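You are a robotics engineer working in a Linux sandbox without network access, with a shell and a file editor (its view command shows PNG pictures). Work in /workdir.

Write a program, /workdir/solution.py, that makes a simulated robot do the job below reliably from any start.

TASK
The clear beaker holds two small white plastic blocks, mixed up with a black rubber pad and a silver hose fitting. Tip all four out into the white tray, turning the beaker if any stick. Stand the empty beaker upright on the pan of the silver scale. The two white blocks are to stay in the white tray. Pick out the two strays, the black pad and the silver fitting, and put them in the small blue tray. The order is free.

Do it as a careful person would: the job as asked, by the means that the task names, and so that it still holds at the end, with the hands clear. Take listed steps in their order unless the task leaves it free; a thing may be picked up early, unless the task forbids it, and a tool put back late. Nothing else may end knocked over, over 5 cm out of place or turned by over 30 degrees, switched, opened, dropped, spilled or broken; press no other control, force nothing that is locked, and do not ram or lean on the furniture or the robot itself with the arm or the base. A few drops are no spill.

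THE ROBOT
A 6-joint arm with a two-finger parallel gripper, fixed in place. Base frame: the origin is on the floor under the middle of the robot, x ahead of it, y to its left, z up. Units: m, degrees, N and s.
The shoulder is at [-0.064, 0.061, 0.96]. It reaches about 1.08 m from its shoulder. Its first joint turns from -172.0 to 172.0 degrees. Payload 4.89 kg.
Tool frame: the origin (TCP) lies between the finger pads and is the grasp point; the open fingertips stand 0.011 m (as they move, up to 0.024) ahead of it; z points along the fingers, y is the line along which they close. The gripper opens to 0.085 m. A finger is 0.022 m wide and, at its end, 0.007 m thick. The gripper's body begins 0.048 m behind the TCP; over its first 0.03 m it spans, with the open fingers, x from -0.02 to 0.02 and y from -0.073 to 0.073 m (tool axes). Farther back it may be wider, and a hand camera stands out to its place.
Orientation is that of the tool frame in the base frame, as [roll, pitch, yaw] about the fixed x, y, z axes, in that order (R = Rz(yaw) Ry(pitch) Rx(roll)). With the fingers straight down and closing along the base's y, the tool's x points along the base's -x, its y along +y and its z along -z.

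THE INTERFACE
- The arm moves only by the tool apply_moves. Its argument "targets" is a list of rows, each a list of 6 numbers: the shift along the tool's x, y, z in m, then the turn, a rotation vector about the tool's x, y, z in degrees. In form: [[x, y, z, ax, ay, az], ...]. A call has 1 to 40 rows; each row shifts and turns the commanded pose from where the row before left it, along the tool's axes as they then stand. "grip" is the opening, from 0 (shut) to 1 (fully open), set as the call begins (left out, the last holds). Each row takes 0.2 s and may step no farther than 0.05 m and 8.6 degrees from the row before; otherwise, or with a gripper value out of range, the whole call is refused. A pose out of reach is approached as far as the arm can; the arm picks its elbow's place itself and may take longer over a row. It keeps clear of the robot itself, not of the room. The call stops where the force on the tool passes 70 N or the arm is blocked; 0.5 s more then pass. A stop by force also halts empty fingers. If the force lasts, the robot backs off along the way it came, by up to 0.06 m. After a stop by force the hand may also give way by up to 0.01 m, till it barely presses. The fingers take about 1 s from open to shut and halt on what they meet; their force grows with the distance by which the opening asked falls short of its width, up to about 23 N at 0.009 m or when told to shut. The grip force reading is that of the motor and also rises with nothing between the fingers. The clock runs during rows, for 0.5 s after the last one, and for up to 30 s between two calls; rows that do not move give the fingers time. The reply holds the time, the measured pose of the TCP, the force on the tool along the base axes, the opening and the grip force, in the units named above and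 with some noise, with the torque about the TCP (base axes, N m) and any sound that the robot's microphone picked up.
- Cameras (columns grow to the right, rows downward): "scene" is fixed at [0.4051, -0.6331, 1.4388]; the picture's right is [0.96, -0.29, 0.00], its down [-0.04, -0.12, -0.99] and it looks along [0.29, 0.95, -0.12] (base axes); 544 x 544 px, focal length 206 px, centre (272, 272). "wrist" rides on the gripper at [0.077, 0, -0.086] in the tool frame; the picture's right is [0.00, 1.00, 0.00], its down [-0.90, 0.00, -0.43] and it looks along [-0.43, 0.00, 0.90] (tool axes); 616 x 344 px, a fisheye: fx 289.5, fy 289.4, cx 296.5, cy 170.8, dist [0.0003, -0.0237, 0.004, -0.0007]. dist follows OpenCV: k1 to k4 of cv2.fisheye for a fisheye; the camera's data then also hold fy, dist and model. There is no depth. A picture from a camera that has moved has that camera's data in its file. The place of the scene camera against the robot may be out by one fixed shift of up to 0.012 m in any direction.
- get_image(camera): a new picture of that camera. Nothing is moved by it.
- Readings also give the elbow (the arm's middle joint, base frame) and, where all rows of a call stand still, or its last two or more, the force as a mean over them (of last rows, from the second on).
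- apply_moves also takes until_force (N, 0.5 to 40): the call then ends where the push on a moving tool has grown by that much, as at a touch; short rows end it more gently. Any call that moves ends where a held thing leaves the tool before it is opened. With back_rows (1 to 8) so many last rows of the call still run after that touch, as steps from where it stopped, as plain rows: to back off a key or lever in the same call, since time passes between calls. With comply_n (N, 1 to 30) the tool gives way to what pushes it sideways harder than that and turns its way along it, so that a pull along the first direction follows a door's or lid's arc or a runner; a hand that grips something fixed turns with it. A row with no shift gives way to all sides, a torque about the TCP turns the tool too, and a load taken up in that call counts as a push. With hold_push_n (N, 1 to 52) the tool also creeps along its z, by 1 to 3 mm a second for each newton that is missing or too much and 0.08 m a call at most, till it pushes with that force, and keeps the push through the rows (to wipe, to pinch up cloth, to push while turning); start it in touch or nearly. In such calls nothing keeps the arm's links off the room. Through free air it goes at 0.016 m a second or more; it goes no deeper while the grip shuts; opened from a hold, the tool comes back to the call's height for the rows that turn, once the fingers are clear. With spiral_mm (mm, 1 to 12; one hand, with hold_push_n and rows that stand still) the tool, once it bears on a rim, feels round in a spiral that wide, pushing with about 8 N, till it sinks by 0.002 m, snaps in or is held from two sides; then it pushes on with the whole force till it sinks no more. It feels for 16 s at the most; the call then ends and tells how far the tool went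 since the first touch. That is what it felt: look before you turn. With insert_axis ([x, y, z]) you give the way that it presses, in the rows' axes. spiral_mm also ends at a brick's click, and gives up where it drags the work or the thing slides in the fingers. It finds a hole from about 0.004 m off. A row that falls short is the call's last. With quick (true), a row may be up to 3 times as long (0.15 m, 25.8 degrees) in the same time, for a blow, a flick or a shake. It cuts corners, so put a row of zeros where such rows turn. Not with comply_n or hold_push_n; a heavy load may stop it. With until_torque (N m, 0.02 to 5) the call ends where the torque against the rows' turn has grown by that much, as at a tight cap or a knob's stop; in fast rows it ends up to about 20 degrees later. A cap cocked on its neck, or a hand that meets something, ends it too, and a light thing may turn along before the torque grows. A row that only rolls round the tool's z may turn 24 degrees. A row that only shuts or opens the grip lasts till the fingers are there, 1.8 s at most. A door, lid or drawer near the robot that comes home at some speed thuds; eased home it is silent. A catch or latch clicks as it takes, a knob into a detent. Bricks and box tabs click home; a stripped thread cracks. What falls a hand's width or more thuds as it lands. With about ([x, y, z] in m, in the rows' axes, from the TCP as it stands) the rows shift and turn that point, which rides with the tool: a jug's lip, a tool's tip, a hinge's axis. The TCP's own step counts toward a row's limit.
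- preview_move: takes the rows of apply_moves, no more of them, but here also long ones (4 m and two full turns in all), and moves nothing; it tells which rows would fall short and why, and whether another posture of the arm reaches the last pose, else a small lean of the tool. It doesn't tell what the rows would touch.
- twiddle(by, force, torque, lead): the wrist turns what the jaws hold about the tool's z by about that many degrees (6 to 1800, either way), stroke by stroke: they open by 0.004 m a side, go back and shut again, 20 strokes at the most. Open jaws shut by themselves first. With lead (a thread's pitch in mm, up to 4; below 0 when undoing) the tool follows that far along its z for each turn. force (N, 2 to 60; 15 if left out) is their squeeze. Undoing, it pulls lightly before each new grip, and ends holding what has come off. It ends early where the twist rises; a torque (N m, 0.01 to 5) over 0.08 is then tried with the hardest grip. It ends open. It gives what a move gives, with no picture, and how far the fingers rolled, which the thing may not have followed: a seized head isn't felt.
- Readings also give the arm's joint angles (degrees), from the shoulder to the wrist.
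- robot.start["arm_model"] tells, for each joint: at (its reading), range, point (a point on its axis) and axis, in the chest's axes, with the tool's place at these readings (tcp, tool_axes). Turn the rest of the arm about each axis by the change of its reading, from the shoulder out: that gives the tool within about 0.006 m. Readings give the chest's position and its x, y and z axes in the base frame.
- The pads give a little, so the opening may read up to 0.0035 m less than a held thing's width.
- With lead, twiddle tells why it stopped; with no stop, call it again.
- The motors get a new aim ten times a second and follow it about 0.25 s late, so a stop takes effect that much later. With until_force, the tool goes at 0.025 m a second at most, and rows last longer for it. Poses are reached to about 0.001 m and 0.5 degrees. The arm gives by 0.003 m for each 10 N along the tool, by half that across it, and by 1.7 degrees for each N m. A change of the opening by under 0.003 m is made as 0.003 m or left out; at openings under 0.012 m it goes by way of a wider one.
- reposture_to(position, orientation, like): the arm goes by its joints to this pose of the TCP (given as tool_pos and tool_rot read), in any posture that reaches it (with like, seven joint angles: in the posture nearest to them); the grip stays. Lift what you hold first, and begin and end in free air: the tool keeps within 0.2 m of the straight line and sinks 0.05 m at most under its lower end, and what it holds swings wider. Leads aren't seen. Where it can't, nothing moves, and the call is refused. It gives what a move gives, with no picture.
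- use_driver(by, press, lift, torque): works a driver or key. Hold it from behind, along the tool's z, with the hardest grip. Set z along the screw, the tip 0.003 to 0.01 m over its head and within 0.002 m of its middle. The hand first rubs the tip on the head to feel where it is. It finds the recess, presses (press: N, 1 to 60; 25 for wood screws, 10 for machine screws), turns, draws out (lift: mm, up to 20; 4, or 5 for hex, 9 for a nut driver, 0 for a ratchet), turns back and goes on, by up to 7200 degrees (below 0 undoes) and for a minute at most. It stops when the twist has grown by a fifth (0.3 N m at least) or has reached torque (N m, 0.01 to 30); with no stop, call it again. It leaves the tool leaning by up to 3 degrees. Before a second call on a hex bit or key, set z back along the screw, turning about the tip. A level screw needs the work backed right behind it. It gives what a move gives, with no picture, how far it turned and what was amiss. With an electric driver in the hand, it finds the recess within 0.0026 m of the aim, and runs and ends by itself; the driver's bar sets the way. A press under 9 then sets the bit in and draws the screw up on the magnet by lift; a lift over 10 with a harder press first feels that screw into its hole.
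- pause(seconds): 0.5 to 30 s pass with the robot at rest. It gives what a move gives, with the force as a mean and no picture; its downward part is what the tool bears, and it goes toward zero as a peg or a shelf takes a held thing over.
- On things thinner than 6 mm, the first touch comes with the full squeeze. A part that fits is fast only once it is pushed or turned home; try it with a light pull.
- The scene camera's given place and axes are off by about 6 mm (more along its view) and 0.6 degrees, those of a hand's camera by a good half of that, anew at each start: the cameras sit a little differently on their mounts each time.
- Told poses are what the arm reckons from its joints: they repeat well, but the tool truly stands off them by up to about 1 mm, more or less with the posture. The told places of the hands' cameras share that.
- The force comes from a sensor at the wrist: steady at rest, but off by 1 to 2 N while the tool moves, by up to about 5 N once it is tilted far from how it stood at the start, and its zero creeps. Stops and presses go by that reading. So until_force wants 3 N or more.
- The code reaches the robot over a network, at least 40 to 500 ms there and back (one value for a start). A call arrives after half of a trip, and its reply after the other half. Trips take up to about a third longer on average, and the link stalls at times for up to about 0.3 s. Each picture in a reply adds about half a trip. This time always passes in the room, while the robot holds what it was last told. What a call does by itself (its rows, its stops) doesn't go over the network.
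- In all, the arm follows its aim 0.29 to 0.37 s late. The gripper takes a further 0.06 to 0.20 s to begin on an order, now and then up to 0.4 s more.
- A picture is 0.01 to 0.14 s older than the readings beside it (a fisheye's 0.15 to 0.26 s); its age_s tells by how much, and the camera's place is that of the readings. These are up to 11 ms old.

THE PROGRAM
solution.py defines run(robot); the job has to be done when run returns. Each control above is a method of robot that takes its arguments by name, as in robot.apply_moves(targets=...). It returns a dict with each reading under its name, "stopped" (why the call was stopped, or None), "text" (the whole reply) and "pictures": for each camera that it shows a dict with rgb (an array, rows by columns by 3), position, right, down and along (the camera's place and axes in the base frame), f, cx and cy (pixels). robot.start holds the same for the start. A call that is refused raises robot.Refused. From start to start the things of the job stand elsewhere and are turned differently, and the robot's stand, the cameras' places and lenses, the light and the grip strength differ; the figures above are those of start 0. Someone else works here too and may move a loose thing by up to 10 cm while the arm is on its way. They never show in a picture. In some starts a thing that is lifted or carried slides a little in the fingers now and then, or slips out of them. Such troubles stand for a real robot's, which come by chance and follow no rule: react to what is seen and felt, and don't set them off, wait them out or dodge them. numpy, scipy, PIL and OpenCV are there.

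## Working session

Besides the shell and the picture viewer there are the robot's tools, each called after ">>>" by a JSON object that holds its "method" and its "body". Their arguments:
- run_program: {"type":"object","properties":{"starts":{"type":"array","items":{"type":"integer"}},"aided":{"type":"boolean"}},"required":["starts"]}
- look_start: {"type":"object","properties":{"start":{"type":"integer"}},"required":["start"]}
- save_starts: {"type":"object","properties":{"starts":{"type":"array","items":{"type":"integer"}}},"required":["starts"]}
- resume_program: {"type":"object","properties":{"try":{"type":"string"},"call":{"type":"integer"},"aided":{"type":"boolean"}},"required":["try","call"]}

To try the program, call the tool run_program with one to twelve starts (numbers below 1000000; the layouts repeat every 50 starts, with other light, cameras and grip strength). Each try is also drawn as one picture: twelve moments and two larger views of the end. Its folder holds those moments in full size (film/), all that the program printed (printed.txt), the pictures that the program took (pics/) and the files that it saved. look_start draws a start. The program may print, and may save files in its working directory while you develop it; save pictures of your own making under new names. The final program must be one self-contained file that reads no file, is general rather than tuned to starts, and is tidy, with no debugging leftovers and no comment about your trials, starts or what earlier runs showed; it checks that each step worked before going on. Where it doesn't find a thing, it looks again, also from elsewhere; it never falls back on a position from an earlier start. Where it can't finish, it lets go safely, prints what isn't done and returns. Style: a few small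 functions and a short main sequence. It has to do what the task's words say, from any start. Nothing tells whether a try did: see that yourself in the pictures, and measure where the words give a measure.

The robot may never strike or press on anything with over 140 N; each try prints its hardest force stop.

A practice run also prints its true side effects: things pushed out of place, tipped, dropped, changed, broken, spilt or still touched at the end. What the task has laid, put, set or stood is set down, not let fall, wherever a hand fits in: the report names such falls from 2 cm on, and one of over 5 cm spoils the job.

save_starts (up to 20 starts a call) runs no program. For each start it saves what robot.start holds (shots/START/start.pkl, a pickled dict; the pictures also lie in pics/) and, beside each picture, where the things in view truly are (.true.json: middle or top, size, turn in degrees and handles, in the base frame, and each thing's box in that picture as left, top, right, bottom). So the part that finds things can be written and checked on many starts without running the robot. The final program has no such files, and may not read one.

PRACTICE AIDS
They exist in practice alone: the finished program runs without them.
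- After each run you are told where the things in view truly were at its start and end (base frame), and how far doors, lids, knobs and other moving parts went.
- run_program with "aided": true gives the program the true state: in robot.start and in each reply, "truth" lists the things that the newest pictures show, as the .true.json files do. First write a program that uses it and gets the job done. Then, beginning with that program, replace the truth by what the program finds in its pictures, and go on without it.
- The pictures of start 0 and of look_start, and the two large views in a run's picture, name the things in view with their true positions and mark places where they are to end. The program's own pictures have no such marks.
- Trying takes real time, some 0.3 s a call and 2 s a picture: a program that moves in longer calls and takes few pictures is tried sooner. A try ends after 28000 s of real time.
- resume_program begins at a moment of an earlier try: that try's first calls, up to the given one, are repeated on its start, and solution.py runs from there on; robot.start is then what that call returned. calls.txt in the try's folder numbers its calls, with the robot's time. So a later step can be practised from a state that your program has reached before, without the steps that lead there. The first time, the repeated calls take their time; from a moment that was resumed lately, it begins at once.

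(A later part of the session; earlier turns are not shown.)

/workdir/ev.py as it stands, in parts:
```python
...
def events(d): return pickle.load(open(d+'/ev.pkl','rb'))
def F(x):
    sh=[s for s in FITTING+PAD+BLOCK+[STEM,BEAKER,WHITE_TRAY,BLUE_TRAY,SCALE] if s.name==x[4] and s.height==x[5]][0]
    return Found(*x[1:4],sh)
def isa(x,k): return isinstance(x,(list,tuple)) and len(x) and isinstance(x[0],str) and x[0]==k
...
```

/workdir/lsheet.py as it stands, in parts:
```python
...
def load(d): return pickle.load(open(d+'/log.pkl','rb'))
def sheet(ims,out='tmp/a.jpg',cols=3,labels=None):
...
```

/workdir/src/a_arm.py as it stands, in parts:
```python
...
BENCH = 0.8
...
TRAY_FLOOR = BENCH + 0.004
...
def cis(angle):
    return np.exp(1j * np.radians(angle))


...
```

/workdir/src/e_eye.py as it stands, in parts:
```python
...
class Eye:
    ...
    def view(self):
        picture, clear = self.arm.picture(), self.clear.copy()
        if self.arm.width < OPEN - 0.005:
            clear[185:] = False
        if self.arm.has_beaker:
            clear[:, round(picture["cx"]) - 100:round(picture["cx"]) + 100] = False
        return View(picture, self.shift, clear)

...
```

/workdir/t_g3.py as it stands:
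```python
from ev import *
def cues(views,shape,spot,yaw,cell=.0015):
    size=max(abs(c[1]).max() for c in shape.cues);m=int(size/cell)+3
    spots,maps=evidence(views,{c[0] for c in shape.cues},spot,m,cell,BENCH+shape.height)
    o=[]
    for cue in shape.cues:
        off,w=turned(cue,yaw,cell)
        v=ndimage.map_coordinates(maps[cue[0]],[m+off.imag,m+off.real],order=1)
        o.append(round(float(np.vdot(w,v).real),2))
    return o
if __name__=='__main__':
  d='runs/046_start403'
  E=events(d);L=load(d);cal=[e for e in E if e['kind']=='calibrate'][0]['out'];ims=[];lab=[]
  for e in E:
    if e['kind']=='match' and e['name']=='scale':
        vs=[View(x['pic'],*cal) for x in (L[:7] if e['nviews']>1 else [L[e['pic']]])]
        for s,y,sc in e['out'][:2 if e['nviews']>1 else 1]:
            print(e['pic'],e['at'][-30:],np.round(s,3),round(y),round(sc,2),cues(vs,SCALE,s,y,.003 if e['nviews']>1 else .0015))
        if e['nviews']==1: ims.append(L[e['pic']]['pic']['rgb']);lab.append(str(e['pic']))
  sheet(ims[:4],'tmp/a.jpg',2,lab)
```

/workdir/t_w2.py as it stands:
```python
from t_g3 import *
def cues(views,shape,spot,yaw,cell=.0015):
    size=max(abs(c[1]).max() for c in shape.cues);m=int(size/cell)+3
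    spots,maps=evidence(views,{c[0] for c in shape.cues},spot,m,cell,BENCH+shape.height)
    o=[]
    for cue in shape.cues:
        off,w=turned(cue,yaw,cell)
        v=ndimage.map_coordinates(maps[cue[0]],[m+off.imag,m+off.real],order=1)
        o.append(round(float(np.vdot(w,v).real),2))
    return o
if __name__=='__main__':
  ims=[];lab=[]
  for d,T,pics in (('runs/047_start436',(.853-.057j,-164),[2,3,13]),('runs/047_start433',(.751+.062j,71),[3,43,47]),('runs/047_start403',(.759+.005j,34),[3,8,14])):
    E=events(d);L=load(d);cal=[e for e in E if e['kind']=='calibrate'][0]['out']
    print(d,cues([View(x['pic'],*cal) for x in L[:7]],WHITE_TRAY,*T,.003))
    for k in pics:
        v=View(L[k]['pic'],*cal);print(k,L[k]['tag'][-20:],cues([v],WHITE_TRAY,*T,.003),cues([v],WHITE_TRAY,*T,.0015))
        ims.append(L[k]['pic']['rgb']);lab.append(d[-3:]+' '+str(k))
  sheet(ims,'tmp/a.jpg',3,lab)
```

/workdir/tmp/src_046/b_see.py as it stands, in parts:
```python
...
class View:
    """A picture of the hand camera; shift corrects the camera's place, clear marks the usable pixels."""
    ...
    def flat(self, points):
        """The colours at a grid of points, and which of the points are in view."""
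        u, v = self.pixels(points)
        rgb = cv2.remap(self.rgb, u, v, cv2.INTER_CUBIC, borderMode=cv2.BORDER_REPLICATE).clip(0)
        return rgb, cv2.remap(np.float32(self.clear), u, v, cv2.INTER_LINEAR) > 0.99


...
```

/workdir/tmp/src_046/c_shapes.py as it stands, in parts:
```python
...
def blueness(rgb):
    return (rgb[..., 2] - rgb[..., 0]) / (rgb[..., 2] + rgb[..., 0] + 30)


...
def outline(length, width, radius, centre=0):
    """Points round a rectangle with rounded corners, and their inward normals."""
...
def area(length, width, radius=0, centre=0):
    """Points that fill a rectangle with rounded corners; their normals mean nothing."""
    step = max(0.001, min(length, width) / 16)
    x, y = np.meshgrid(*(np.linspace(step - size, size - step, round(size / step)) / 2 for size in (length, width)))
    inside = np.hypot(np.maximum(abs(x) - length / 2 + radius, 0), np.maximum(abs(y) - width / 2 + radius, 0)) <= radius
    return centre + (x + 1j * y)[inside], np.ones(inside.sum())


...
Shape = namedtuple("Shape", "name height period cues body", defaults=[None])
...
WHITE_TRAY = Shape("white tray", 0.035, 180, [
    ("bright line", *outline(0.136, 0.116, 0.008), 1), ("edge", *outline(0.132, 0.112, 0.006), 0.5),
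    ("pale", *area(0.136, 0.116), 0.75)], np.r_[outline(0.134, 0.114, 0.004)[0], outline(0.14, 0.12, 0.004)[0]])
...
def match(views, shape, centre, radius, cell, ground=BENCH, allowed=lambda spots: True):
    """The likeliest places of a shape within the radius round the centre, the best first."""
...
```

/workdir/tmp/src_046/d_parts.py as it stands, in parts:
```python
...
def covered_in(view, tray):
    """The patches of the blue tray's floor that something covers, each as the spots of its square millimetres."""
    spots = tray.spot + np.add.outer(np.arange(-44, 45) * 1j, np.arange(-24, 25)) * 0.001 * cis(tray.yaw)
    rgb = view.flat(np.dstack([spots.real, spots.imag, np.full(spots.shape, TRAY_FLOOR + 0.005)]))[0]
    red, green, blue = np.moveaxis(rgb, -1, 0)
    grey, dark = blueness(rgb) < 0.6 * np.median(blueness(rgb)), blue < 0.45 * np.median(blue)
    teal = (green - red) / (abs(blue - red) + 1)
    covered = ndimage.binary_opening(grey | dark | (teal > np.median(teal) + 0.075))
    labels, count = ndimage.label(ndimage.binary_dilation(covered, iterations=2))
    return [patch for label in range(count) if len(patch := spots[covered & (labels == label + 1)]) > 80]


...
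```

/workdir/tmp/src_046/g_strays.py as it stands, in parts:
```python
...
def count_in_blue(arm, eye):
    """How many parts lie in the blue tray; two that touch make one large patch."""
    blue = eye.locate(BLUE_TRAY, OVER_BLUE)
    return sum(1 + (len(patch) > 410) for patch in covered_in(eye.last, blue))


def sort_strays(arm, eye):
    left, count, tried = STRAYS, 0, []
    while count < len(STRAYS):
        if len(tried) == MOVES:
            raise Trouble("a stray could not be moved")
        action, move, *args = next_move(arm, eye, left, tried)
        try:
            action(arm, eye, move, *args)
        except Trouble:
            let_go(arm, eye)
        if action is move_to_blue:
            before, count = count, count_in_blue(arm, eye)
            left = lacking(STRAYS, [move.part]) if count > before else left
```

>>> {"method": "run_program", "body": {"starts": [436,507,566,519,433], "aided": true}}

```text
start 436: the program ran to its end; ended at 357 s after 162 calls; force stops 0; side effects: none; picture: runs/054_start436/film.png
truly, at the start (base frame, m): lab beaker middle [0.548, 0.283, 0.847], turned -174.0 degrees; weighing tray middle [0.853, -0.057, 0.817], turned -164.0 degrees; bench scale pan top [0.669, 0.573, 0.818], turned -45.0 degrees; weighing tray top [0.853, -0.057, 0.804], turned -164.0 degrees; spacer tray middle [1.047, -0.116, 0.807], turned 22.0 degrees
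truly, at the end (base frame, m): lab beaker middle [0.671, 0.572, 0.865], turned -161.0 degrees; weighing tray middle [0.853, -0.057, 0.817], turned -164.0 degrees; bench scale pan top [0.669, 0.573, 0.818], turned -45.0 degrees; guide block middle [0.864, -0.101, 0.813], turned -127.0 degrees; weighing tray top [0.853, -0.057, 0.804], turned -164.0 degrees; guide block middle [0.848, -0.057, 0.809], turned 157.0 degrees; spare clamp pad middle [0.819, -0.086, 0.809], turned -149.0 degrees; spacer tray middle [1.047, -0.116, 0.807], turned 22.0 degrees; hose fitting middle [1.06, -0.135, 0.811], turned 3.0 degrees; reset button middle [0.955, 0.184, 0.86], slid to -0.0 (shut 0.0, open 0.004); start button middle [0.996, 0.143, 0.86], slid to -0.0 (shut 0.0, open 0.004); mode dial middle [0.919, 0.255, 0.864], turned to 0.0 degrees (shut 0.0, open 120.0); tester power switch middle [0.871, 0.303, 0.864], turned to 60.0 degrees (shut 0.0, open 60.0); emergency stop button middle [1.036, 0.194, 0.878], slid to 0.0 (shut 0.0, open 0.008); print button middle [0.814, 0.4, 0.89], slid to -0.0 (shut 0.0, open 0.004); printer switch middle [0.779, 0.446, 0.895], turned to 60.0 degrees (shut 0.0, open 60.0)
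truly, parts that move: emergency stop button slides from 0 (shut) to 8 (open) mm: 0 at the start, 0 to 0 on the way, 0 at the end; start button slides from 0 (shut) to 4 (open) mm: -0 at the start, -0 to -0 on the way, -0 at the end; reset button slides from 0 (shut) to 4 (open) mm: -0 at the start, -0 to -0 on the way, -0 at the end; mode dial turns from 0 (shut) to 120 (open) degrees: 0 at the start, 0 to 0 on the way, 0 at the end; tester power switch turns from 0 (shut) to 60 (open) degrees: 60 at the start, 60 to 60 on the way, 60 at the end; print button slides from 0 (shut) to 4 (open) mm: -0 at the start, -0 to -0 on the way, -0 at the end; alcohol dispenser dish slides from 0 (shut) to 12 (open) mm: -0 at the start, -0 to -0 on the way, -0 at the end; printer switch turns from 0 (shut) to 60 (open) degrees: 60 at the start, 60 to 60 on the way, 60 at the end

start 507: the program ran to its end; ended at 410 s after 176 calls; force stops 0; side effects: none; picture: runs/054_start507/film.png
truly, at the start (base frame, m): lab beaker middle [0.741, 0.163, 0.847], turned -50.0 degrees; weighing tray middle [0.871, -0.158, 0.817], turned -51.0 degrees; bench scale pan top [0.575, 0.547, 0.818], turned -45.0 degrees; weighing tray top [0.871, -0.158, 0.804], turned -51.0 degrees; spacer tray middle [0.996, -0.281, 0.807], turned -83.0 degrees; bench scale tare button middle [0.54, 0.434, 0.819], slid to -0.0 (shut 0.0, open 0.002); printer switch middle [0.743, 0.411, 0.895], turned to 60.0 degrees (shut 0.0, open 60.0); bench scale middle [0.562, 0.534, 0.809], turned -45.0 degrees; print button middle [0.779, 0.364, 0.89], slid to -0.0 (shut 0.0, open 0.004)
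truly, at the end (base frame, m): lab beaker middle [0.571, 0.544, 0.865], turned -13.0 degrees; weighing tray middle [0.871, -0.158, 0.817], turned -50.0 degrees; bench scale pan top [0.575, 0.547, 0.818], turned -45.0 degrees; guide block middle [0.898, -0.194, 0.809], turned 20.0 degrees; weighing tray top [0.871, -0.158, 0.804], turned -50.0 degrees; guide block middle [0.889, -0.12, 0.809], turned -28.0 degrees; spare clamp pad middle [1.023, -0.279, 0.809], turned 61.0 degrees; spacer tray middle [0.995, -0.28, 0.807], turned -85.0 degrees; hose fitting middle [0.977, -0.286, 0.811], turned -118.0 degrees; start button middle [0.96, 0.107, 0.86], slid to -0.0 (shut 0.0, open 0.004); reset button middle [0.919, 0.148, 0.86], slid to -0.0 (shut 0.0, open 0.004); plug-in relay middle [1.096, -0.028, 0.81], turned 135.0 degrees; emergency stop button middle [1.001, 0.159, 0.878], slid to 0.0 (shut 0.0, open 0.008); relay tray middle [1.124, -0.035, 0.809], turned 135.0 degrees; mode dial middle [0.884, 0.219, 0.864], turned to 0.0 degrees (shut 0.0, open 120.0); plug-in relay middle [1.153, -0.042, 0.81], turned 135.0 degrees
truly, parts that move: bench scale tare button slides from 0 (shut) to 2 (open) mm: -0 at the start, -0 to -0 on the way, -0 at the end; printer switch turns from 0 (shut) to 60 (open) degrees: 60 at the start, 60 to 60 on the way, 60 at the end; print button slides from 0 (shut) to 4 (open) mm: -0 at the start, -0 to -0 on the way, -0 at the end; start button slides from 0 (shut) to 4 (open) mm: -0 at the start, -0 to -0 on the way, -0 at the end; reset button slides from 0 (shut) to 4 (open) mm: -0 at the start, -0 to -0 on the way, -0 at the end; emergency stop button slides from 0 (shut) to 8 (open) mm: 0 at the start, 0 to 0 on the way, 0 at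 the end; mode dial turns from 0 (shut) to 120 (open) degrees: 0 at the start, 0 to 0 on the way, 0 at the end; alcohol dispenser dish slides from 0 (shut) to 12 (open) mm: -0 at the start, -0 to -0 on the way, -0 at the end

start 566: the program ran to its end; ended at 404 s after 195 calls; force stops 0; side effects: none; picture: runs/054_start566/film.png
truly, at the start (base frame, m): lab beaker middle [0.588, 0.085, 0.847], turned 123.0 degrees; weighing tray middle [0.548, -0.296, 0.817], turned 68.0 degrees; bench scale pan top [0.828, 0.335, 0.818], turned -90.0 degrees; guide block middle [0.599, 0.079, 0.809], turned 123.0 degrees; weighing tray top [0.548, -0.296, 0.804], turned 68.0 degrees; guide block middle [0.575, 0.073, 0.809], turned 123.0 degrees; spacer tray middle [0.528, -0.543, 0.807], turned 84.0 degrees; hose fitting middle [0.587, 0.101, 0.815], turned 123.0 degrees; print button middle [0.808, 0.107, 0.89], slid to -0.0 (shut 0.0, open 0.004); tester power switch middle [0.78, -0.002, 0.864], turned to 60.0 degrees (shut 0.0, open 60.0); printer switch middle [0.816, 0.165, 0.895], turned to 60.0 degrees (shut 0.0, open 60.0); mode dial middle [0.78, -0.07, 0.864], turned to 0.0 degrees (shut 0.0, open 120.0); reset button middle [0.755, -0.145, 0.86], slid to -0.0 (shut 0.0, open 0.004); bench scale tare button middle [0.724, 0.28, 0.819], slid to -0.0 (shut 0.0, open 0.002); start button middle [0.755, -0.203, 0.86], slid to -0.0 (shut 0.0, open 0.004); label roll middle [0.902, 0.135, 0.833], turned 90.0 degrees
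truly, at the end (base frame, m): lab beaker middle [0.83, 0.331, 0.865], turned 144.0 degrees; weighing tray middle [0.549, -0.296, 0.817], turned 68.0 degrees; bench scale pan top [0.828, 0.335, 0.818], turned -90.0 degrees; guide block middle [0.497, -0.326, 0.813], turned -26.0 degrees; weighing tray top [0.549, -0.296, 0.804], turned 68.0 degrees; guide block middle [0.549, -0.296, 0.813], turned -26.0 degrees; spare clamp pad middle [0.553, -0.547, 0.809], turned 47.0 degrees; spacer tray middle [0.528, -0.543, 0.807], turned 84.0 degrees; hose fitting middle [0.51, -0.541, 0.811], turned -130.0 degrees; start button middle [0.755, -0.203, 0.86], slid to -0.0 (shut 0.0, open 0.004); reset button middle [0.755, -0.145, 0.86], slid to -0.0 (shut 0.0, open 0.004); emergency stop button middle [0.82, -0.195, 0.878], slid to 0.0 (shut 0.0, open 0.008); plug-in relay middle [0.755, -0.395, 0.81], turned 90.0 degrees; mode dial middle [0.78, -0.07, 0.864], turned to 0.0 degrees (shut 0.0, open 120.0); relay tray middle [0.77, -0.42, 0.809], turned 90.0 degrees; plug-in relay middle [0.785, -0.445, 0.81], turned 90.0 degrees
truly, parts that move: print button slides from 0 (shut) to 4 (open) mm: -0 at the start, -0 to -0 on the way, -0 at the end; tester power switch turns from 0 (shut) to 60 (open) degrees: 60 at the start, 60 to 60 on the way, 60 at the end; printer switch turns from 0 (shut) to 60 (open) degrees: 60 at the start, 60 to 60 on the way, 60 at the end; mode dial turns from 0 (shut) to 120 (open) degrees: 0 at the start, 0 to 0 on the way, 0 at the end; reset button slides from 0 (shut) to 4 (open) mm: -0 at the start, -0 to -0 on the way, -0 at the end; bench scale tare button slides from 0 (shut) to 2 (open) mm: -0 at the start, -0 to -0 on the way, -0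 at the end; start button slides from 0 (shut) to 4 (open) mm: -0 at the start, -0 to -0 on the way, -0 at the end; emergency stop button slides from 0 (shut) to 8 (open) mm: 0 at the start, 0 to 0 on the way, 0 at the end
trouble: stopped in row 9: the held thing left the tool; the commanded pose is now the measured one
trouble: stopped in row 6: the held thing left the tool; the commanded pose is now the measured one

start 519: the program ran to its end; ended at 576 s after 245 calls; force stops 0; side effects: none; picture: runs/054_start519/film.png
truly, at the start (base frame, m): lab beaker middle [0.435, 0.228, 0.847], turned 122.0 degrees; weighing tray middle [0.795, -0.078, 0.817], turned -55.0 degrees; bench scale pan top [0.607, 0.508, 0.818], turned -45.0 degrees; guide block middle [0.446, 0.221, 0.809], turned 121.0 degrees; weighing tray top [0.795, -0.078, 0.804], turned -55.0 degrees; guide block middle [0.422, 0.217, 0.809], turned 122.0 degrees; spare clamp pad middle [0.413, 0.231, 0.819], turned 122.0 degrees; spacer tray middle [0.96, -0.014, 0.807], turned -141.0 degrees; hose fitting middle [0.435, 0.244, 0.815], turned 121.0 degrees; bench scale tare button middle [0.572, 0.395, 0.819], slid to -0.0 (shut 0.0, open 0.002); printer switch middle [0.779, 0.375, 0.895], turned to 60.0 degrees (shut 0.0, open 60.0); print button middle [0.814, 0.329, 0.89], slid to -0.0 (shut 0.0, open 0.004); bench scale middle [0.594, 0.495, 0.809], turned -45.0 degrees; tester power switch middle [0.871, 0.232, 0.864], turned to 60.0 degrees (shut 0.0, open 60.0); label roll middle [0.861, 0.415, 0.833], turned 135.0 degrees; mode dial middle [0.919, 0.184, 0.864], turned to 0.0 degrees (shut 0.0, open 120.0)
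truly, at the end (base frame, m): lab beaker middle [0.609, 0.508, 0.865], turned 163.0 degrees; weighing tray middle [0.795, -0.079, 0.817], turned -55.0 degrees; bench scale pan top [0.607, 0.508, 0.818], turned -45.0 degrees; guide block middle [0.798, -0.125, 0.812], turned -7.0 degrees; weighing tray top [0.795, -0.079, 0.804], turned -55.0 degrees; guide block middle [0.793, -0.06, 0.809], turned -129.0 degrees; spare clamp pad middle [0.947, 0.002, 0.809], turned 4.0 degrees; spacer tray middle [0.959, -0.013, 0.807], turned -141.0 degrees; hose fitting middle [0.976, -0.029, 0.815], turned -63.0 degrees; reset button middle [0.955, 0.113, 0.86], slid to -0.0 (shut 0.0, open 0.004); start button middle [0.996, 0.072, 0.86], slid to -0.0 (shut 0.0, open 0.004); mode dial middle [0.919, 0.184, 0.864], turned to 0.0 degrees (shut 0.0, open 120.0); tester power switch middle [0.871, 0.232, 0.864], turned to 60.0 degrees (shut 0.0, open 60.0); emergency stop button middle [1.036, 0.124, 0.878], slid to 0.0 (shut 0.0, open 0.008)
truly, parts that move: bench scale tare button slides from 0 (shut) to 2 (open) mm: -0 at the start, -0 to -0 on the way, -0 at the end; printer switch turns from 0 (shut) to 60 (open) degrees: 60 at the start, 60 to 60 on the way, 60 at the end; print button slides from 0 (shut) to 4 (open) mm: -0 at the start, -0 to -0 on the way, -0 at the end; tester power switch turns from 0 (shut) to 60 (open) degrees: 60 at the start, 60 to 60 on the way, 60 at the end; mode dial turns from 0 (shut) to 120 (open) degrees: 0 at the start, 0 to 0 on the way, 0 at the end; emergency stop button slides from 0 (shut) to 8 (open) mm: 0 at the start, 0 to 0 on the way, 0 at the end; start button slides from 0 (shut) to 4 (open) mm: -0 at the start, -0 to -0 on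 the way, -0 at the end; reset button slides from 0 (shut) to 4 (open) mm: -0 at the start, -0 to -0 on the way, -0 at the end
trouble: the fingers did not get down between the parts

start 433: the program ran to its end; ended at 379 s after 169 calls; force stops 0; side effects: none; picture: runs/054_start433/film.png
truly, at the start (base frame, m): lab beaker middle [0.475, 0.332, 0.847], turned -21.0 degrees; weighing tray middle [0.751, 0.062, 0.817], turned 71.0 degrees; bench scale pan top [0.576, 0.548, 0.818], turned -45.0 degrees; weighing tray top [0.751, 0.062, 0.804], turned 71.0 degrees; guide block middle [0.479, 0.348, 0.809], turned -20.0 degrees; spare clamp pad middle [0.495, 0.342, 0.819], turned -20.0 degrees; spacer tray middle [0.966, 0.006, 0.807], turned 16.0 degrees
truly, at the end (base frame, m): lab beaker middle [0.574, 0.546, 0.865], turned 2.0 degrees; weighing tray middle [0.751, 0.062, 0.817], turned 72.0 degrees; bench scale pan top [0.576, 0.548, 0.818], turned -45.0 degrees; guide block middle [0.764, 0.008, 0.809], turned -54.0 degrees; weighing tray top [0.751, 0.062, 0.804], turned 72.0 degrees; guide block middle [0.784, 0.036, 0.809], turned 165.0 degrees; spare clamp pad middle [0.962, 0.026, 0.819], turned 157.0 degrees; spacer tray middle [0.966, 0.006, 0.807], turned 16.0 degrees; hose fitting middle [0.971, -0.016, 0.811], turned -87.0 degrees; reset button middle [0.955, 0.184, 0.86], slid to -0.0 (shut 0.0, open 0.004); mode dial middle [0.919, 0.255, 0.864], turned to 0.0 degrees (shut 0.0, open 120.0); tester power switch middle [0.871, 0.303, 0.864], turned to 60.0 degrees (shut 0.0, open 60.0); start button middle [0.996, 0.143, 0.86], slid to -0.0 (shut 0.0, open 0.004); print button middle [0.814, 0.4, 0.89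], slid to -0.0 (shut 0.0, open 0.004); emergency stop button middle [1.036, 0.194, 0.878], slid to 0.0 (shut 0.0, open 0.008); printer switch middle [0.779, 0.446, 0.895], turned to 60.0 degrees (shut 0.0, open 60.0)
truly, parts that move: bench scale tare button slides from 0 (shut) to 2 (open) mm: -0 at the start, -0 to -0 on the way, -0 at the end; emergency stop button slides from 0 (shut) to 8 (open) mm: 0 at the start, 0 to 0 on the way, 0 at the end; start button slides from 0 (shut) to 4 (open) mm: -0 at the start, -0 to -0 on the way, -0 at the end; reset button slides from 0 (shut) to 4 (open) mm: -0 at the start, -0 to -0 on the way, -0 at the end; mode dial turns from 0 (shut) to 120 (open) degrees: 0 at the start, 0 to 0 on the way, 0 at the end; tester power switch turns from 0 (shut) to 60 (open) degrees: 60 at the start, 60 to 60 on the way, 60 at the end; print button slides from 0 (shut) to 4 (open) mm: -0 at the start, -0 to -0 on the way, -0 at the end; printer switch turns from 0 (shut) to 60 (open) degrees: 60 at the start, 60 to 60 on the way, 60 at the end
```

```bash
cd /workdir; python ev.py x runs/054_start436 runs/054_start566 | cut -c1-400; python - <<'E'
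from t_w2 import *
T={'436':(.853-.057j,-164),'507':(.871-.158j,-51),'566':(.548-.296j,68),'519':(.795-.078j,-55),'433':(.751+.062j,71)}
for n,t in T.items():
    d='runs/054_start'+n;E=events(d);L=load(d);cal=[e for e in E if e['kind']=='calibrate'][0]['out']
    arc=[View(x['pic'],*cal) for x in L if 'arc_look' in x['tag']]
    print(n,'fan',cues([View(x['pic'],*cal) for x in L[:7]],WHITE_TRAY,*t,.003)[:2],'arc',cues(arc,WHITE_TRAY,*t,.003)[:2],'close',[cues([View(x['pic'],*cal)],WHITE_TRAY,*t)[:2] for x in L if 'tray_look' in x['tag']])
    print('   assisted',[(e['name'],e['at'].split('/')[-2],e['pic']) for e in E if e.get('assisted')])
    if n=='436':
        ks=[k for k,x in enumerate(L) if 'tray_look' in x['tag']];kb=[k for k,x in enumerate(L) if 'count_in_blue' in x['tag']];kp=[k for k,x in enumerate(L) if 'past' in x['tag'] or 'look_into' in x['tag']]
        ks=[ks[1],ks[3],ks[4],kp[0],kp[-2],kb[-1]]
        sheet([L[k]['pic']['rgb'] for k in ks],'tmp/a.jpg',3,[str(k) for k in ks])
E
```

```text
== runs/054_start436
   match white tray pic7 ASSIST [(0.11, 1191), (0.1, 1106)]
   match white tray pic8 ASSIST [(0.18, 5), (0.07, 125)]
   match scale pic9 ASSIST [(0.3, 2), (0.03, 125)]
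   match white tray pic24 ASSIST [(0.11, 19), (0.02, 129)]
  plan_pour -94;  shows_through_beaker True;   match white tray pic25 ASSIST [(0.12, 19)]
   #98 t216 attempts/weigh/stand_beaker/feel/follow {'until_force': 4} z0.8846 w69.2 f[-0.1  2.1 -0.4] stopped in row 23: the force on the tool changed by as much 
  is_on_pan True;   match white tray pic31 ASSIST [(0.09, 8), (0.04, 93)]

  parts pic31 fitting7:0.87 pad6:0.93 block11:0.87;
  parts pic32 fitting7:0.87 pad6:0.93 block11:0.87;
  parts pic33 fitting7:0.87 pad6:0.93 block11:0.87 block11:0.78;   match white tray pic34 ASSIST [(0.33, 2), (0.08, 125)]

  parts pic34 fitting7:0.93 pad6:0.93 block11:0.88;
  parts pic35 fitting7:0.93 pad6:0.93 block11:0.88 block11:0.81;  pick fitting merit4.2 w22 o31 23.1;  covered_in [951];  covered_in [322, 1087];  is_on_pan True;
  parts pic40 block17:0.93;
  parts pic41 block17:0.93 block11:0.78;
== runs/054_start566
  take_beaker Trouble stopped in row 9: the held thing left the tool; the commanded pose is now the measured one;   #75 t129 attempts/pour/take_beaker/go/follow {} z0.9594 w12.9 f[-1.2 -1.7  2.6] stopped in row 9: the held thing left the tool; the commande
  trouble stopped in row 9: the held thing left the tool; the commanded pose is now the measured one;  take_beaker Trouble stopped in row 6: the held thing left the tool; the commanded pose is now the measured one;   #86 t149 attempts/pour/take_beaker/go/follow {} z0.9494 w35.2 f[-1.  -1.9  2.1] stopped in row 6: the held thing left the tool; the commande
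  trouble stopped in row 6: the held thing left the tool; the commanded pose is now the measured one;  plan_pour -69;  shows_through_beaker True;   #120 t230 attempts/weigh/stand_beaker/feel/follow {'until_force': 4} z0.8850 w68.1 f[-1.1 -2.1  2.3] stopped in row 22: the force on the tool changed by as much 
  is_on_pan True;
  parts pic33 fitting7:0.80 pad6:0.94 block17:0.95 block17:0.91;
  parts pic34 fitting7:0.86 pad6:0.94 block17:0.94 block17:0.77;  pick pad merit4.5 w14 o23 14.0;  covered_in [];  covered_in [229];
  parts pic37 fitting7:0.89 block17:0.93 block17:0.87;  pick fitting merit3.0 w15 o21 16.1;  covered_in [227];  covered_in [216, 322];  is_on_pan True;
  parts pic42 block17:0.94 block17:0.82;
436 fan [0.04, 0.59] arc [0.07, 0.7] close [[0.4, 0.96], [0.36, 0.74], [0.2, 0.53], [0.35, 0.8], [0.1, 0.52], [0.16, 0.73]]
   assisted [('white tray', 'survey', 7), ('white tray', 'finds', 8), ('scale', 'finds', 9), ('white tray', 'past_beaker', 24), ('white tray', 'pour', 25), ('white tray', 'look_into_tray', 31), ('white tray', 'look_into_tray', 34)]
507 fan [0.24, 1.02] arc [0.63, 1.25] close [[0.6, 1.23], [0.73, 1.32], [0.7, 1.31], [0.71, 1.39], [0.09, 0.54], [0.21, 0.79]]
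   assisted [('white tray', 'past_beaker', 24)]
566 fan [0.43, 1.07] arc [0.49, 0.83] close [[0.4, 1.04], [0.84, 1.55], [0.8, 1.31], [0.91, 1.72], [0.48, 0.75], [0.87, 1.65]]
   assisted []
519 fan [0.27, 0.93] arc [0.64, 1.1] close [[0.68, 1.19], [0.82, 1.41], [0.91, 1.68], [0.93, 1.76], [0.38, 1.01], [0.79, 1.41]]
   assisted [('scale', 'finds', 9)]
433 fan [0.12, 0.75] arc [0.38, 1.3] close [[0.39, 1.17], [0.72, 1.59], [0.66, 1.48], [0.84, 1.69], [0.05, 0.35], [0.17, 0.73]]
   assisted [('white tray', 'survey', 7), ('white tray', 'past_beaker', 24)]
```

View /workdir/tmp/a.jpg

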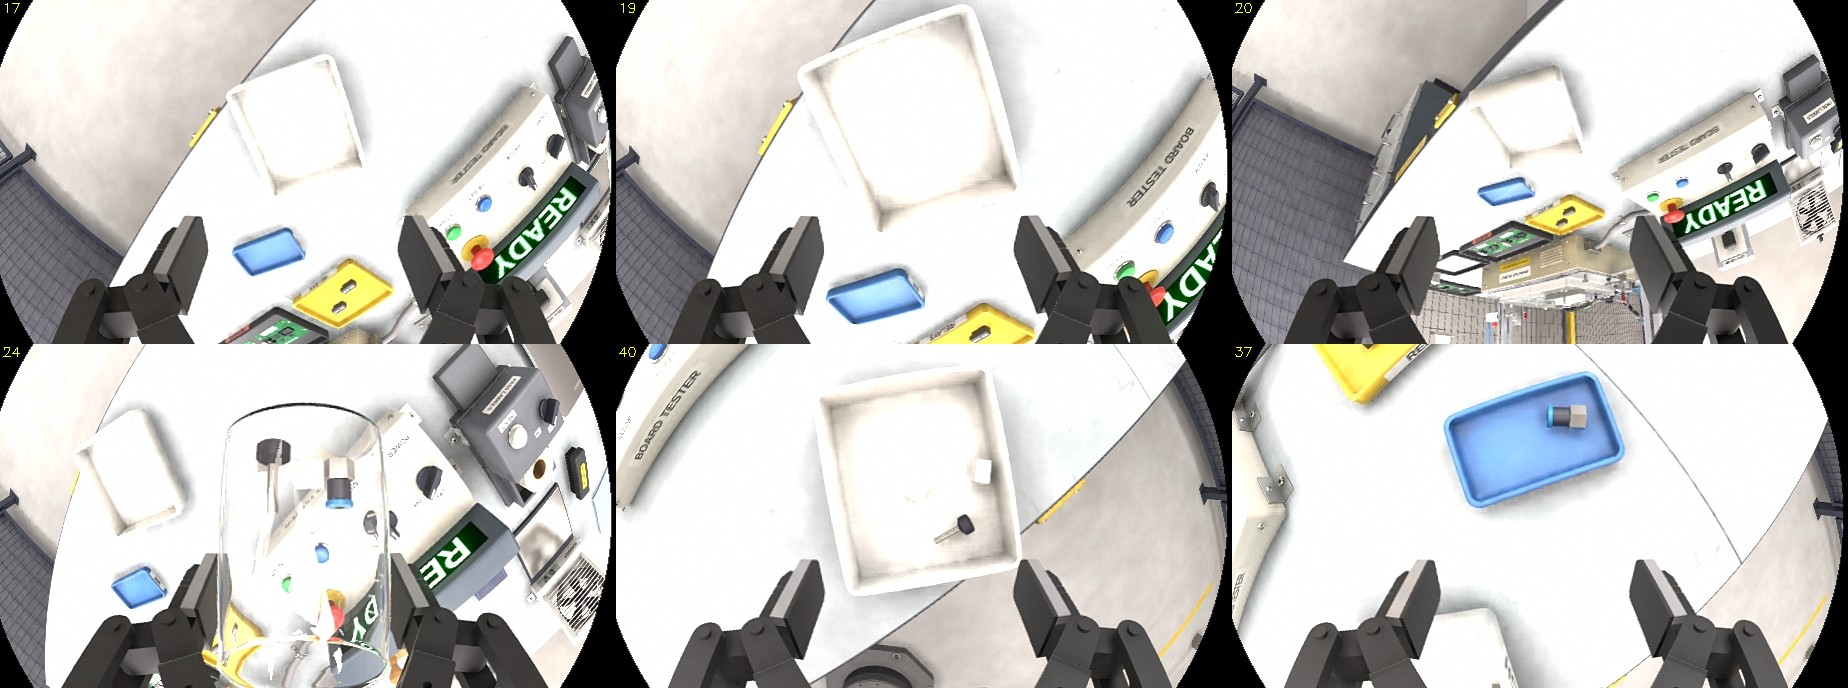

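```bash
cd /workdir
cat > t_cov.py <<'E'
from ev import *
import glob
def cov2(view,tray,W=21,T=.075):
    spots = tray.spot + np.add.outer(np.arange(-44, 45) * 1j, np.arange(-24, 25)) * 0.001 * cis(tray.yaw)
    rgb = view.flat(np.dstack([spots.real, spots.imag, np.full(spots.shape, TRAY_FLOOR + 0.005)]))[0]
    red, green, blue = np.moveaxis(rgb, -1, 0)
    grey, dark = blueness(rgb) < 0.6 * np.median(blueness(rgb)), blue < 0.45 * np.median(blue)
    teal = (green - red) / (abs(blue - red) + 1)
    covered = ndimage.binary_opening(grey | dark | (teal > ndimage.median_filter(teal,W) + T))
    labels, count = ndimage.label(ndimage.binary_dilation(covered, iterations=2))
    return [int((covered & (labels == label + 1)).sum()) for label in range(count)]
cnt=lambda ps:sum(1+(p>410) for p in ps if p>80)
small=[];noise=[];n=0
for d in sorted(glob.glob('runs/054_*')+glob.glob('runs/04[4-7]_*')+glob.glob('runs/03[12]_*')):
    E=events(d);L=load(d);cal=[e for e in E if e['kind']=='calibrate'][0]['out']
    for e in E:
        if e['kind']=='covered_in':
            tray=F([x for x in e['args'] if isa(x,'Found')][0]);v=View(L[e['pic']]['pic'],cal[0],np.ones_like(cal[1]))
            a=[len(p) for p in covered_in(v,tray)];b=cov2(v,tray,int(sys.argv[1]));n+=1
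            if cnt(a)!=cnt(b) or d.endswith('436'): print(d,e['pic'],a,b)
            small+=[(p,d[5:],e['pic']) for p in b if p>80];noise+=[(p,d[5:],e['pic']) for p in b if p<=80]
print(n,sorted(small)[:6],sorted(small)[-4:],sorted(noise)[-4:])
E
python t_cov.py 25; python t_cov.py 31
```

```text
runs/054_start433 33 [361] []
runs/054_start436 36 [951] []
runs/054_start436 37 [322, 1087] [325]
302 [(132, '045_start178', 30), (135, '046_start409', 40), (147, '044_start302', 27), (151, '047_start429', 26), (151, '054_start433', 37), (153, '044_start218', 27)] [(369, '047_start229', 34), (371, '047_start229', 56), (399, '046_start401', 25), (558, '032_start157', 25)] [(26, '031_start128', 21), (48, '031_start129', 43), (56, '046_start413', 22), (71, '044_start225', 42)]
runs/054_start433 33 [361] []
runs/054_start436 36 [951] [15]
runs/054_start436 37 [322, 1087] [325]
302 [(132, '045_start178', 30), (135, '046_start409', 40), (147, '044_start302', 27), (151, '047_start429', 26), (151, '054_start433', 37), (153, '044_start218', 27)] [(369, '047_start229', 34), (371, '047_start229', 56), (394, '046_start401', 25), (558, '032_start157', 25)] [(26, '031_start128', 21), (48, '031_start129', 43), (56, '046_start413', 22), (71, '044_start225', 42)]
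```

```bash
cd /workdir && python - <<'E'
def sub(p,a,b):
    s=open(p).read();assert s.count(a)==1,(p,a);open(p,'w').write(s.replace(a,b))
sub('src/d_parts.py','(teal > np.median(teal) + 0.075)','(teal > ndimage.median_filter(teal, 27) + 0.075)')
sub('src/g_strays.py','before, count = count, count_in_blue(arm, eye)','before, count = count, min(count_in_blue(arm, eye), count + 1)')
E
cat > t_w3.py <<'E'
from ev import *
import glob
TT={'436':(.853-.057j,-164),'507':(.871-.158j,-51),'566':(.548-.296j,68),'519':(.795-.078j,-55),'433':(.751+.062j,71)}
def unglass(pic):
    rows, columns = np.indices(pic["rgb"].shape[:2], np.float32);columns -= pic["cx"]
    return {**pic,'rgb':cv2.remap(pic["rgb"], pic["cx"] + columns / (1 + (columns / 175) ** 2), rows, cv2.INTER_LINEAR)}
def cases(d):
    E=events(d);L=load(d);cal=[e for e in E if e['kind']=='calibrate'][0]['out'];n=d.split('start')[-1]
    M=[e for e in E if e['kind']=='match' and e['name']=='white tray']
    T=TT.get(n) or max((e['out'][0] for e in M if e['nviews']==1 and e['out'] and 'look_into' in e['at']),key=lambda o:o[2])[:2]
    yield 'sweep',7,[View(x['pic'],*cal) for x in L[:7]],T,M[0]['centre']
    seen=set()
    for k,x in enumerate(L):
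        t=x['tag'];hit=[e for e in M if e['pic']==k and e['nviews']==1]
        if not hit: continue
        kind='through' if 'through' in t else 'past' if 'past' in t else 'finds' if 'finds' in t else 'over'
        if abs(hit[0]['centre']-T[0])>.05 or (kind=='over' and kind in seen and n not in TT): continue
        seen.add(kind);clear=cal[1].copy();pic=x['pic']
        if kind=='past': clear[185:]=False;clear[:,round(pic['cx'])-100:round(pic['cx'])+100]=False
        yield kind,k,[View(unglass(pic) if kind=='through' else pic,cal[0],clear)],T,T[0]
def rim(inner,outer):
    a,na=outline(.136-inner,.116-inner,.006);b,nb=outline(.136+outer,.116+outer,.009)
    return np.r_[a,b],np.r_[-na,nb]
if __name__=='__main__':
    from t_w2 import cues
    S=Shape('white tray',.035,180,[("bright edge",*(lambda p,n:(p,-n))(*outline(.136-i,.116-i,.006)),1) for i in(.003,.005,.008)]+[("bright edge",*outline(.136+o,.116+o,.009),1) for o in(.003,.005,.008)]+WHITE_TRAY.cues[:2])
    for d in ['runs/054_start436','runs/054_start433','runs/046_start401','runs/044_start206']:
        for kind,k,vs,T,c in cases(d): print(d[-3:],kind,k,cues(vs,S,*T,.003 if kind=='sweep' else .0015))
E
python t_w3.py
```

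```text
436 sweep 7 [0.02, 0.1, 0.23, 0.18, 0.24, 0.3, 0.04, 0.59]
436 finds 8 [0.07, 0.39, 0.58, 0.59, 0.61, 0.31, 0.25, 0.55]
436 past 24 [-0.02, 0.1, 0.23, 0.34, 0.34, 0.17, 0.13, 0.42]
436 through 25 [-0.03, -0.03, 0.01, 0.18, 0.2, 0.19, 0.09, 0.48]
436 over 31 [-0.02, 0.21, 0.46, 0.33, 0.26, -0.0, 0.11, 0.25]
436 over 34 [0.02, 0.45, 0.77, 0.64, 0.56, 0.13, 0.39, 0.67]
436 over 40 [0.09, 0.62, 0.92, 0.83, 0.79, 0.2, 0.69, 1.08]
433 sweep 7 [0.01, 0.09, 0.18, 0.23, 0.29, 0.37, 0.12, 0.75]
433 finds 8 [0.17, 0.4, 0.44, 0.65, 0.81, 0.64, 0.45, 1.03]
433 past 24 [0.14, 0.35, 0.48, 0.49, 0.63, 0.72, 0.28, 0.83]
433 through 25 [0.59, 0.61, 0.48, 0.21, 0.42, 0.59, 0.49, 0.96]
433 over 31 [0.58, 0.88, 0.98, 0.8, 0.95, 0.63, 0.86, 1.68]
433 over 32 [0.58, 0.87, 0.98, 0.77, 0.94, 0.63, 0.84, 1.72]
433 over 35 [0.54, 0.87, 0.98, 0.87, 0.97, 0.62, 0.87, 1.66]
433 over 40 [0.33, 0.6, 0.9, 0.78, 0.91, 0.52, 0.72, 1.45]
401 sweep 7 [-0.19, -0.06, 0.05, 0.62, 0.71, 0.78, 0.35, 1.15]
401 finds 9 [0.29, 0.51, 0.61, 0.74, 0.93, 0.83, 0.65, 1.66]
401 past 13 [0.37, 0.58, 0.74, 0.53, 0.73, 0.79, 0.56, 1.42]
401 through 14 [0.57, 0.77, 0.67, 0.7, 0.83, 0.72, 0.66, 1.24]
401 over 20 [0.71, 0.98, 0.99, 0.97, 0.97, 0.79, 0.95, 1.79]
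206 sweep 7 [-0.01, 0.19, 0.39, 0.55, 0.71, 0.82, 0.56, 1.33]
206 finds 9 [0.24, 0.67, 0.56, 0.78, 0.91, 0.43, 0.7, 1.61]
206 past 13 [0.44, 0.7, 0.81, 0.66, 0.81, 0.81, 0.65, 1.43]
206 through 14 [0.15, 0.37, 0.55, 0.32, 0.34, 0.25, 0.28, 0.94]
206 over 20 [0.55, 0.96, 0.99, 0.95, 0.92, 0.37, 0.89, 1.71]
```

```bash
cd /workdir && cat > t_w4.py <<'E'
from t_w3 import *
neg=lambda p,n:(p,-n)
I=neg(*outline(.129,.109,.005));O=outline(.141,.121,.009)
PALE=("pale", *area(0.136, 0.116), 0.75)
V={'0':WHITE_TRAY,
   '1':WHITE_TRAY._replace(cues=[("bright edge",np.r_[I[0],O[0]],np.r_[I[1],O[1]],1),PALE]),
   '2':WHITE_TRAY._replace(cues=[("bright edge",*I,1),("bright edge",*O,1),PALE])}
if __name__=='__main__':
  R=[]
  D=sorted(glob.glob('runs/054_*'))+['runs/047_start'+n for n in('403','229','430','326')]+['runs/044_start'+n for n in('331','206','218','273','302')]+['runs/046_start'+n for n in('407','413')]
  for d in D[int(sys.argv[1])::2]:
    for kind,k,vs,T,c in cases(d):
      if kind=='sweep': continue
      for name,S in V.items():
        o=match(vs,S,c,.05 if kind=='through' else .13,.0015)
        t=[f for f in o if abs(f.spot-T[0])<.012];f=[f for f in o if abs(f.spot-T[0])>=.012]
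        R.append((kind,name,d[-3:],k,t[0].score if t else 0,abs(t[0].spot-T[0]) if t else 0,f[0].score if f else 0))
  pickle.dump(R,open(f'tmp/w{sys.argv[1]}.pkl','wb'))
E
cat > t_w4s.py <<'E'
import pickle,collections,numpy as np
R=sum((pickle.load(open(f'tmp/w{i}.pkl','rb')) for i in(0,1)),[]);G=collections.defaultdict(list)
for r in R: G[r[:2]].append(r)
for k,v in sorted(G.items()):
    print(*k,len(v),'true',' '.join(f'{r[4]:.2f}@{r[2]}:{r[3]}' for r in sorted(v,key=lambda r:r[4])[:5]),'med %.2f'%np.median([r[4] for r in v]),'| err',' '.join(f'{r[5]*1000:.0f}' for r in sorted(v,key=lambda r:-r[5])[:4]),'| false',' '.join(f'{r[6]:.2f}@{r[2]}' for r in sorted(v,key=lambda r:-r[6])[:3]))
E
(OMP_NUM_THREADS=1 timeout 560 python t_w4.py 0 & OMP_NUM_THREADS=1 timeout 560 python t_w4.py 1; wait); python t_w4s.py
```

```text
finds 0 17 true 0.18@436:8 0.21@403:8 0.51@433:8 0.65@229:8 0.75@331:9 med 0.85 | err 5 3 3 3 | false 0.18@326 0.18@519 0.16@413
finds 1 17 true 0.59@436:8 0.59@403:8 0.82@433:8 0.84@229:8 0.89@331:9 med 0.97 | err 3 3 2 2 | false 0.40@326 0.34@413 0.34@302
finds 2 17 true 0.34@436:8 0.35@403:8 0.67@433:8 0.68@229:8 0.79@331:9 med 0.94 | err 3 3 2 2 | false 0.16@326 0.11@403 0.11@218
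over 0 33 true 0.09@436:31 0.33@436:34 0.71@436:40 0.87@566:34 0.87@229:20 med 0.95 | err 8 3 3 3 | false 0.21@331 0.16@403 0.16@326
over 1 33 true 0.00@436:31 0.66@436:34 0.83@436:40 0.94@566:34 0.95@566:42 med 0.99 | err 3 3 3 2 | false 0.39@331 0.38@436 0.34@326
over 2 33 true 0.00@436:31 0.43@436:34 0.70@436:40 0.89@566:34 0.90@566:42 med 0.97 | err 3 3 3 2 | false 0.13@436 0.12@331 0.11@407
past 0 16 true 0.00@507:24 0.00@436:24 0.29@433:24 0.47@403:14 0.57@273:13 med 0.68 | err 4 4 3 2 | false 0.20@326 0.12@273 0.12@413
past 1 16 true 0.47@436:24 0.51@507:24 0.63@433:24 0.72@403:14 0.74@273:13 med 0.79 | err 5 5 4 4 | false 0.46@326 0.37@273 0.37@407
past 2 16 true 0.21@436:24 0.24@507:24 0.37@433:24 0.51@403:14 0.54@273:13 med 0.62 | err 5 5 4 4 | false 0.21@326 0.14@273 0.13@407
through 0 16 true 0.00@436:25 0.40@413:14 0.42@273:14 0.43@331:14 0.45@507:25 med 0.51 | err 6 4 4 4 | false 0.12@436 0.00@433 0.00@507
through 1 16 true 0.44@436:25 0.51@433:25 0.53@413:14 0.55@273:14 0.60@331:14 med 0.67 | err 6 5 4 4 | false 0.00@433 0.00@507 0.00@566
through 2 16 true 0.19@436:25 0.26@433:25 0.28@413:14 0.28@273:14 0.36@331:14 med 0.44 | err 5 5 4 4 | false 0.00@433 0.00@507 0.00@566
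```

```bash
cd /workdir && cat > t_w5.py <<'E'
from t_w4 import *
E1=("bright edge",np.r_[I[0],O[0]],np.r_[I[1],O[1]],1);RIM=outline(.136,.116,.008)
V={'3':WHITE_TRAY._replace(cues=[E1,("pale", *area(0.136, 0.116), 1)]),
   '4':WHITE_TRAY._replace(cues=[E1,("pale", *area(0.136, 0.116), 1),("blank",*RIM,1)]),
   '5':WHITE_TRAY._replace(cues=[E1,("pale", *area(0.136, 0.116), 1),("blank",*area(.136,.116),.9),("bright edge",*I,.3)])}
if __name__=='__main__':
  R=[]
  D=sorted(glob.glob('runs/054_*'))+['runs/047_start'+n for n in('403','229','430','326')]+['runs/044_start'+n for n in('331','206','218','273','302')]+['runs/046_start'+n for n in('407','413')]
  for d in D[int(sys.argv[1])::2]:
    for kind,k,vs,T,c in cases(d):
      for name,S in V.items():
        if kind=='sweep' and name!='3': continue
        o=match(vs,S,c,.93,.003,BENCH,lambda s:s.real>-.05) if kind=='sweep' else match(vs,S,c,.05 if kind=='through' else .13,.0015)
        lim=.025 if kind=='sweep' else .012
        t=[f for f in o if abs(f.spot-T[0])<lim];f=[f for f in o if abs(f.spot-T[0])>=lim]
        R.append((kind,name,d[-3:],k,t[0].score if t else 0,abs(t[0].spot-T[0]) if t else 0,f[0].score if f else 0))
        if kind=='sweep': print(d[-3:],[(np.round(x.spot,2).item(),round(x.score,2)) for x in o[:3]],np.round(T[0],2))
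  pickle.dump(R,open(f'tmp/w{sys.argv[1]}.pkl','wb'))
E
(OMP_NUM_THREADS=1 timeout 570 python t_w5.py 0 & OMP_NUM_THREADS=1 timeout 570 python t_w5.py 1; wait); python t_w4s.py
```

```text
433 [((0.75+0.06j), np.float64(0.32)), ((-0.04-0.91j), np.float64(0.27)), ((0.92+0.27j), np.float64(0.26))] (0.75+0.06j)
507 [((0.87-0.15j), np.float64(0.49)), ((0.83+0.43j), np.float64(0.28)), ((0.08+0.85j), np.float64(0.23))] (0.87-0.16j)
566 [((0.55-0.3j), np.float64(0.61)), ((0.03-0.91j), np.float64(0.29)), ((0.8-0.18j), np.float64(0.27))] (0.55-0.3j)
229 [((0.78-0.05j), np.float64(0.57)), ((0.07+0.85j), np.float64(0.32)), ((0.79+0.4j), np.float64(0.26))] (0.78-0.05j)
326 [((0.81+0.15j), np.float64(0.63)), ((0.91+0.06j), np.float64(0.3)), ((0.07+0.91j), np.float64(0.28))] (0.81+0.15j)
206 [((0.56+0.15j), np.float64(0.74)), ((0.59+0.26j), np.float64(0.27)), ((0.85+0.27j), np.float64(0.25))] (0.56+0.15j)
273 [((0.82+0.08j), np.float64(0.54)), ((0.18+0.75j), np.float64(0.25)), ((0.01+0.85j), np.float64(0.24))] (0.82+0.08j)
407 [((0.87-0.15j), np.float64(0.53)), ((0.08+0.87j), np.float64(0.29)), ((0.88+0.25j), np.float64(0.25))] (0.87-0.16j)
436 [((0.11+0.88j), np.float64(0.29)), ((-0.04-0.93j), np.float64(0.28)), ((0.85+0.49j), np.float64(0.27))] (0.85-0.06j)
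519 [((0.79-0.08j), np.float64(0.55)), ((0.04+0.86j), np.float64(0.26)), ((0.92+0.2j), np.float64(0.26))] (0.8-0.08j)
403 [((0.76+0j), np.float64(0.47)), ((0.06+0.89j), np.float64(0.36)), ((0.18+0.75j), np.float64(0.26))] (0.76+0j)
430 [((0.69+0.01j), np.float64(0.7)), ((0.06+0.9j), np.float64(0.37)), ((0.85+0.16j), np.float64(0.28))] (0.69+0.01j)
331 [((0.68-0.01j), np.float64(0.56)), ((0.75-0.1j), np.float64(0.28)), ((0.16+0.71j), np.float64(0.27))] (0.68-0.01j)
218 [((0.73-0.03j), np.float64(0.61)), ((0.95+0.19j), np.float64(0.26)), ((0.85+0.27j), np.float64(0.25))] (0.73-0.03j)
302 [((0.81+0.13j), np.float64(0.61)), ((0.54+0.63j), np.float64(0.26)), ((0.88+0.31j), np.float64(0.25))] (0.82+0.13j)
413 [((0.82+0.14j), np.float64(0.56)), ((0.82+0.51j), np.float64(0.26)), ((0.88+0.31j), np.float64(0.25))] (0.82+0.14j)
finds 3 17 true 0.59@436:8 0.59@403:8 0.82@433:8 0.84@229:8 0.89@331:9 med 0.97 | err 3 3 2 2 | false 0.37@326 0.34@302 0.34@403
finds 4 17 true 0.58@436:8 0.59@403:8 0.82@433:8 0.84@229:8 0.89@331:9 med 0.96 | err 3 3 2 2 | false 0.36@326 0.33@403 0.31@430
finds 5 17 true 0.54@403:8 0.59@436:8 0.74@206:9 0.79@407:9 0.79@326:8 med 0.82 | err 4 3 3 3 | false 0.37@326 0.34@403 0.33@218
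over 3 33 true 0.00@436:31 0.65@436:34 0.83@436:40 0.93@566:34 0.94@566:37 med 0.98 | err 3 3 3 2 | false 0.37@436 0.31@331 0.30@566
over 4 33 true 0.35@436:31 0.64@436:34 0.81@436:40 0.88@566:34 0.89@566:42 med 0.97 | err 3 3 3 3 | false 0.29@436 0.28@218 0.27@436
over 5 33 true 0.36@436:31 0.61@218:20 0.62@206:20 0.62@436:34 0.62@507:31 med 0.69 | err 3 3 3 3 | false 0.31@566 0.29@218 0.29@566
past 3 16 true 0.45@436:24 0.49@507:24 0.60@433:24 0.68@403:14 0.71@273:13 med 0.75 | err 5 5 4 4 | false 0.46@326 0.37@273 0.37@407
past 4 16 true 0.38@436:24 0.42@507:24 0.51@433:24 0.57@273:13 0.57@403:14 med 0.63 | err 5 5 4 4 | false 0.44@326 0.36@407 0.36@273
past 5 16 true 0.45@436:24 0.48@507:24 0.54@433:24 0.62@326:13 0.62@403:14 med 0.65 | err 5 5 4 4 | false 0.46@326 0.37@273 0.37@407
sweep 3 16 true 0.25@436:7 0.32@433:7 0.47@403:7 0.49@507:7 0.53@407:7 med 0.56 | err 7 7 5 4 | false 0.37@430 0.36@403 0.32@229
through 3 16 true 0.44@436:25 0.51@433:25 0.53@413:14 0.55@273:14 0.60@331:14 med 0.67 | err 6 5 4 4 | false 0.00@433 0.00@507 0.00@566
through 4 16 true 0.40@436:25 0.42@433:25 0.44@413:14 0.48@273:14 0.52@507:25 med 0.57 | err 6 5 4 4 | false 0.00@433 0.00@507 0.00@566
through 5 16 true 0.43@436:25 0.45@433:25 0.46@413:14 0.52@273:14 0.52@507:25 med 0.54 | err 6 5 4 4 | false 0.00@433 0.00@507 0.00@566
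```

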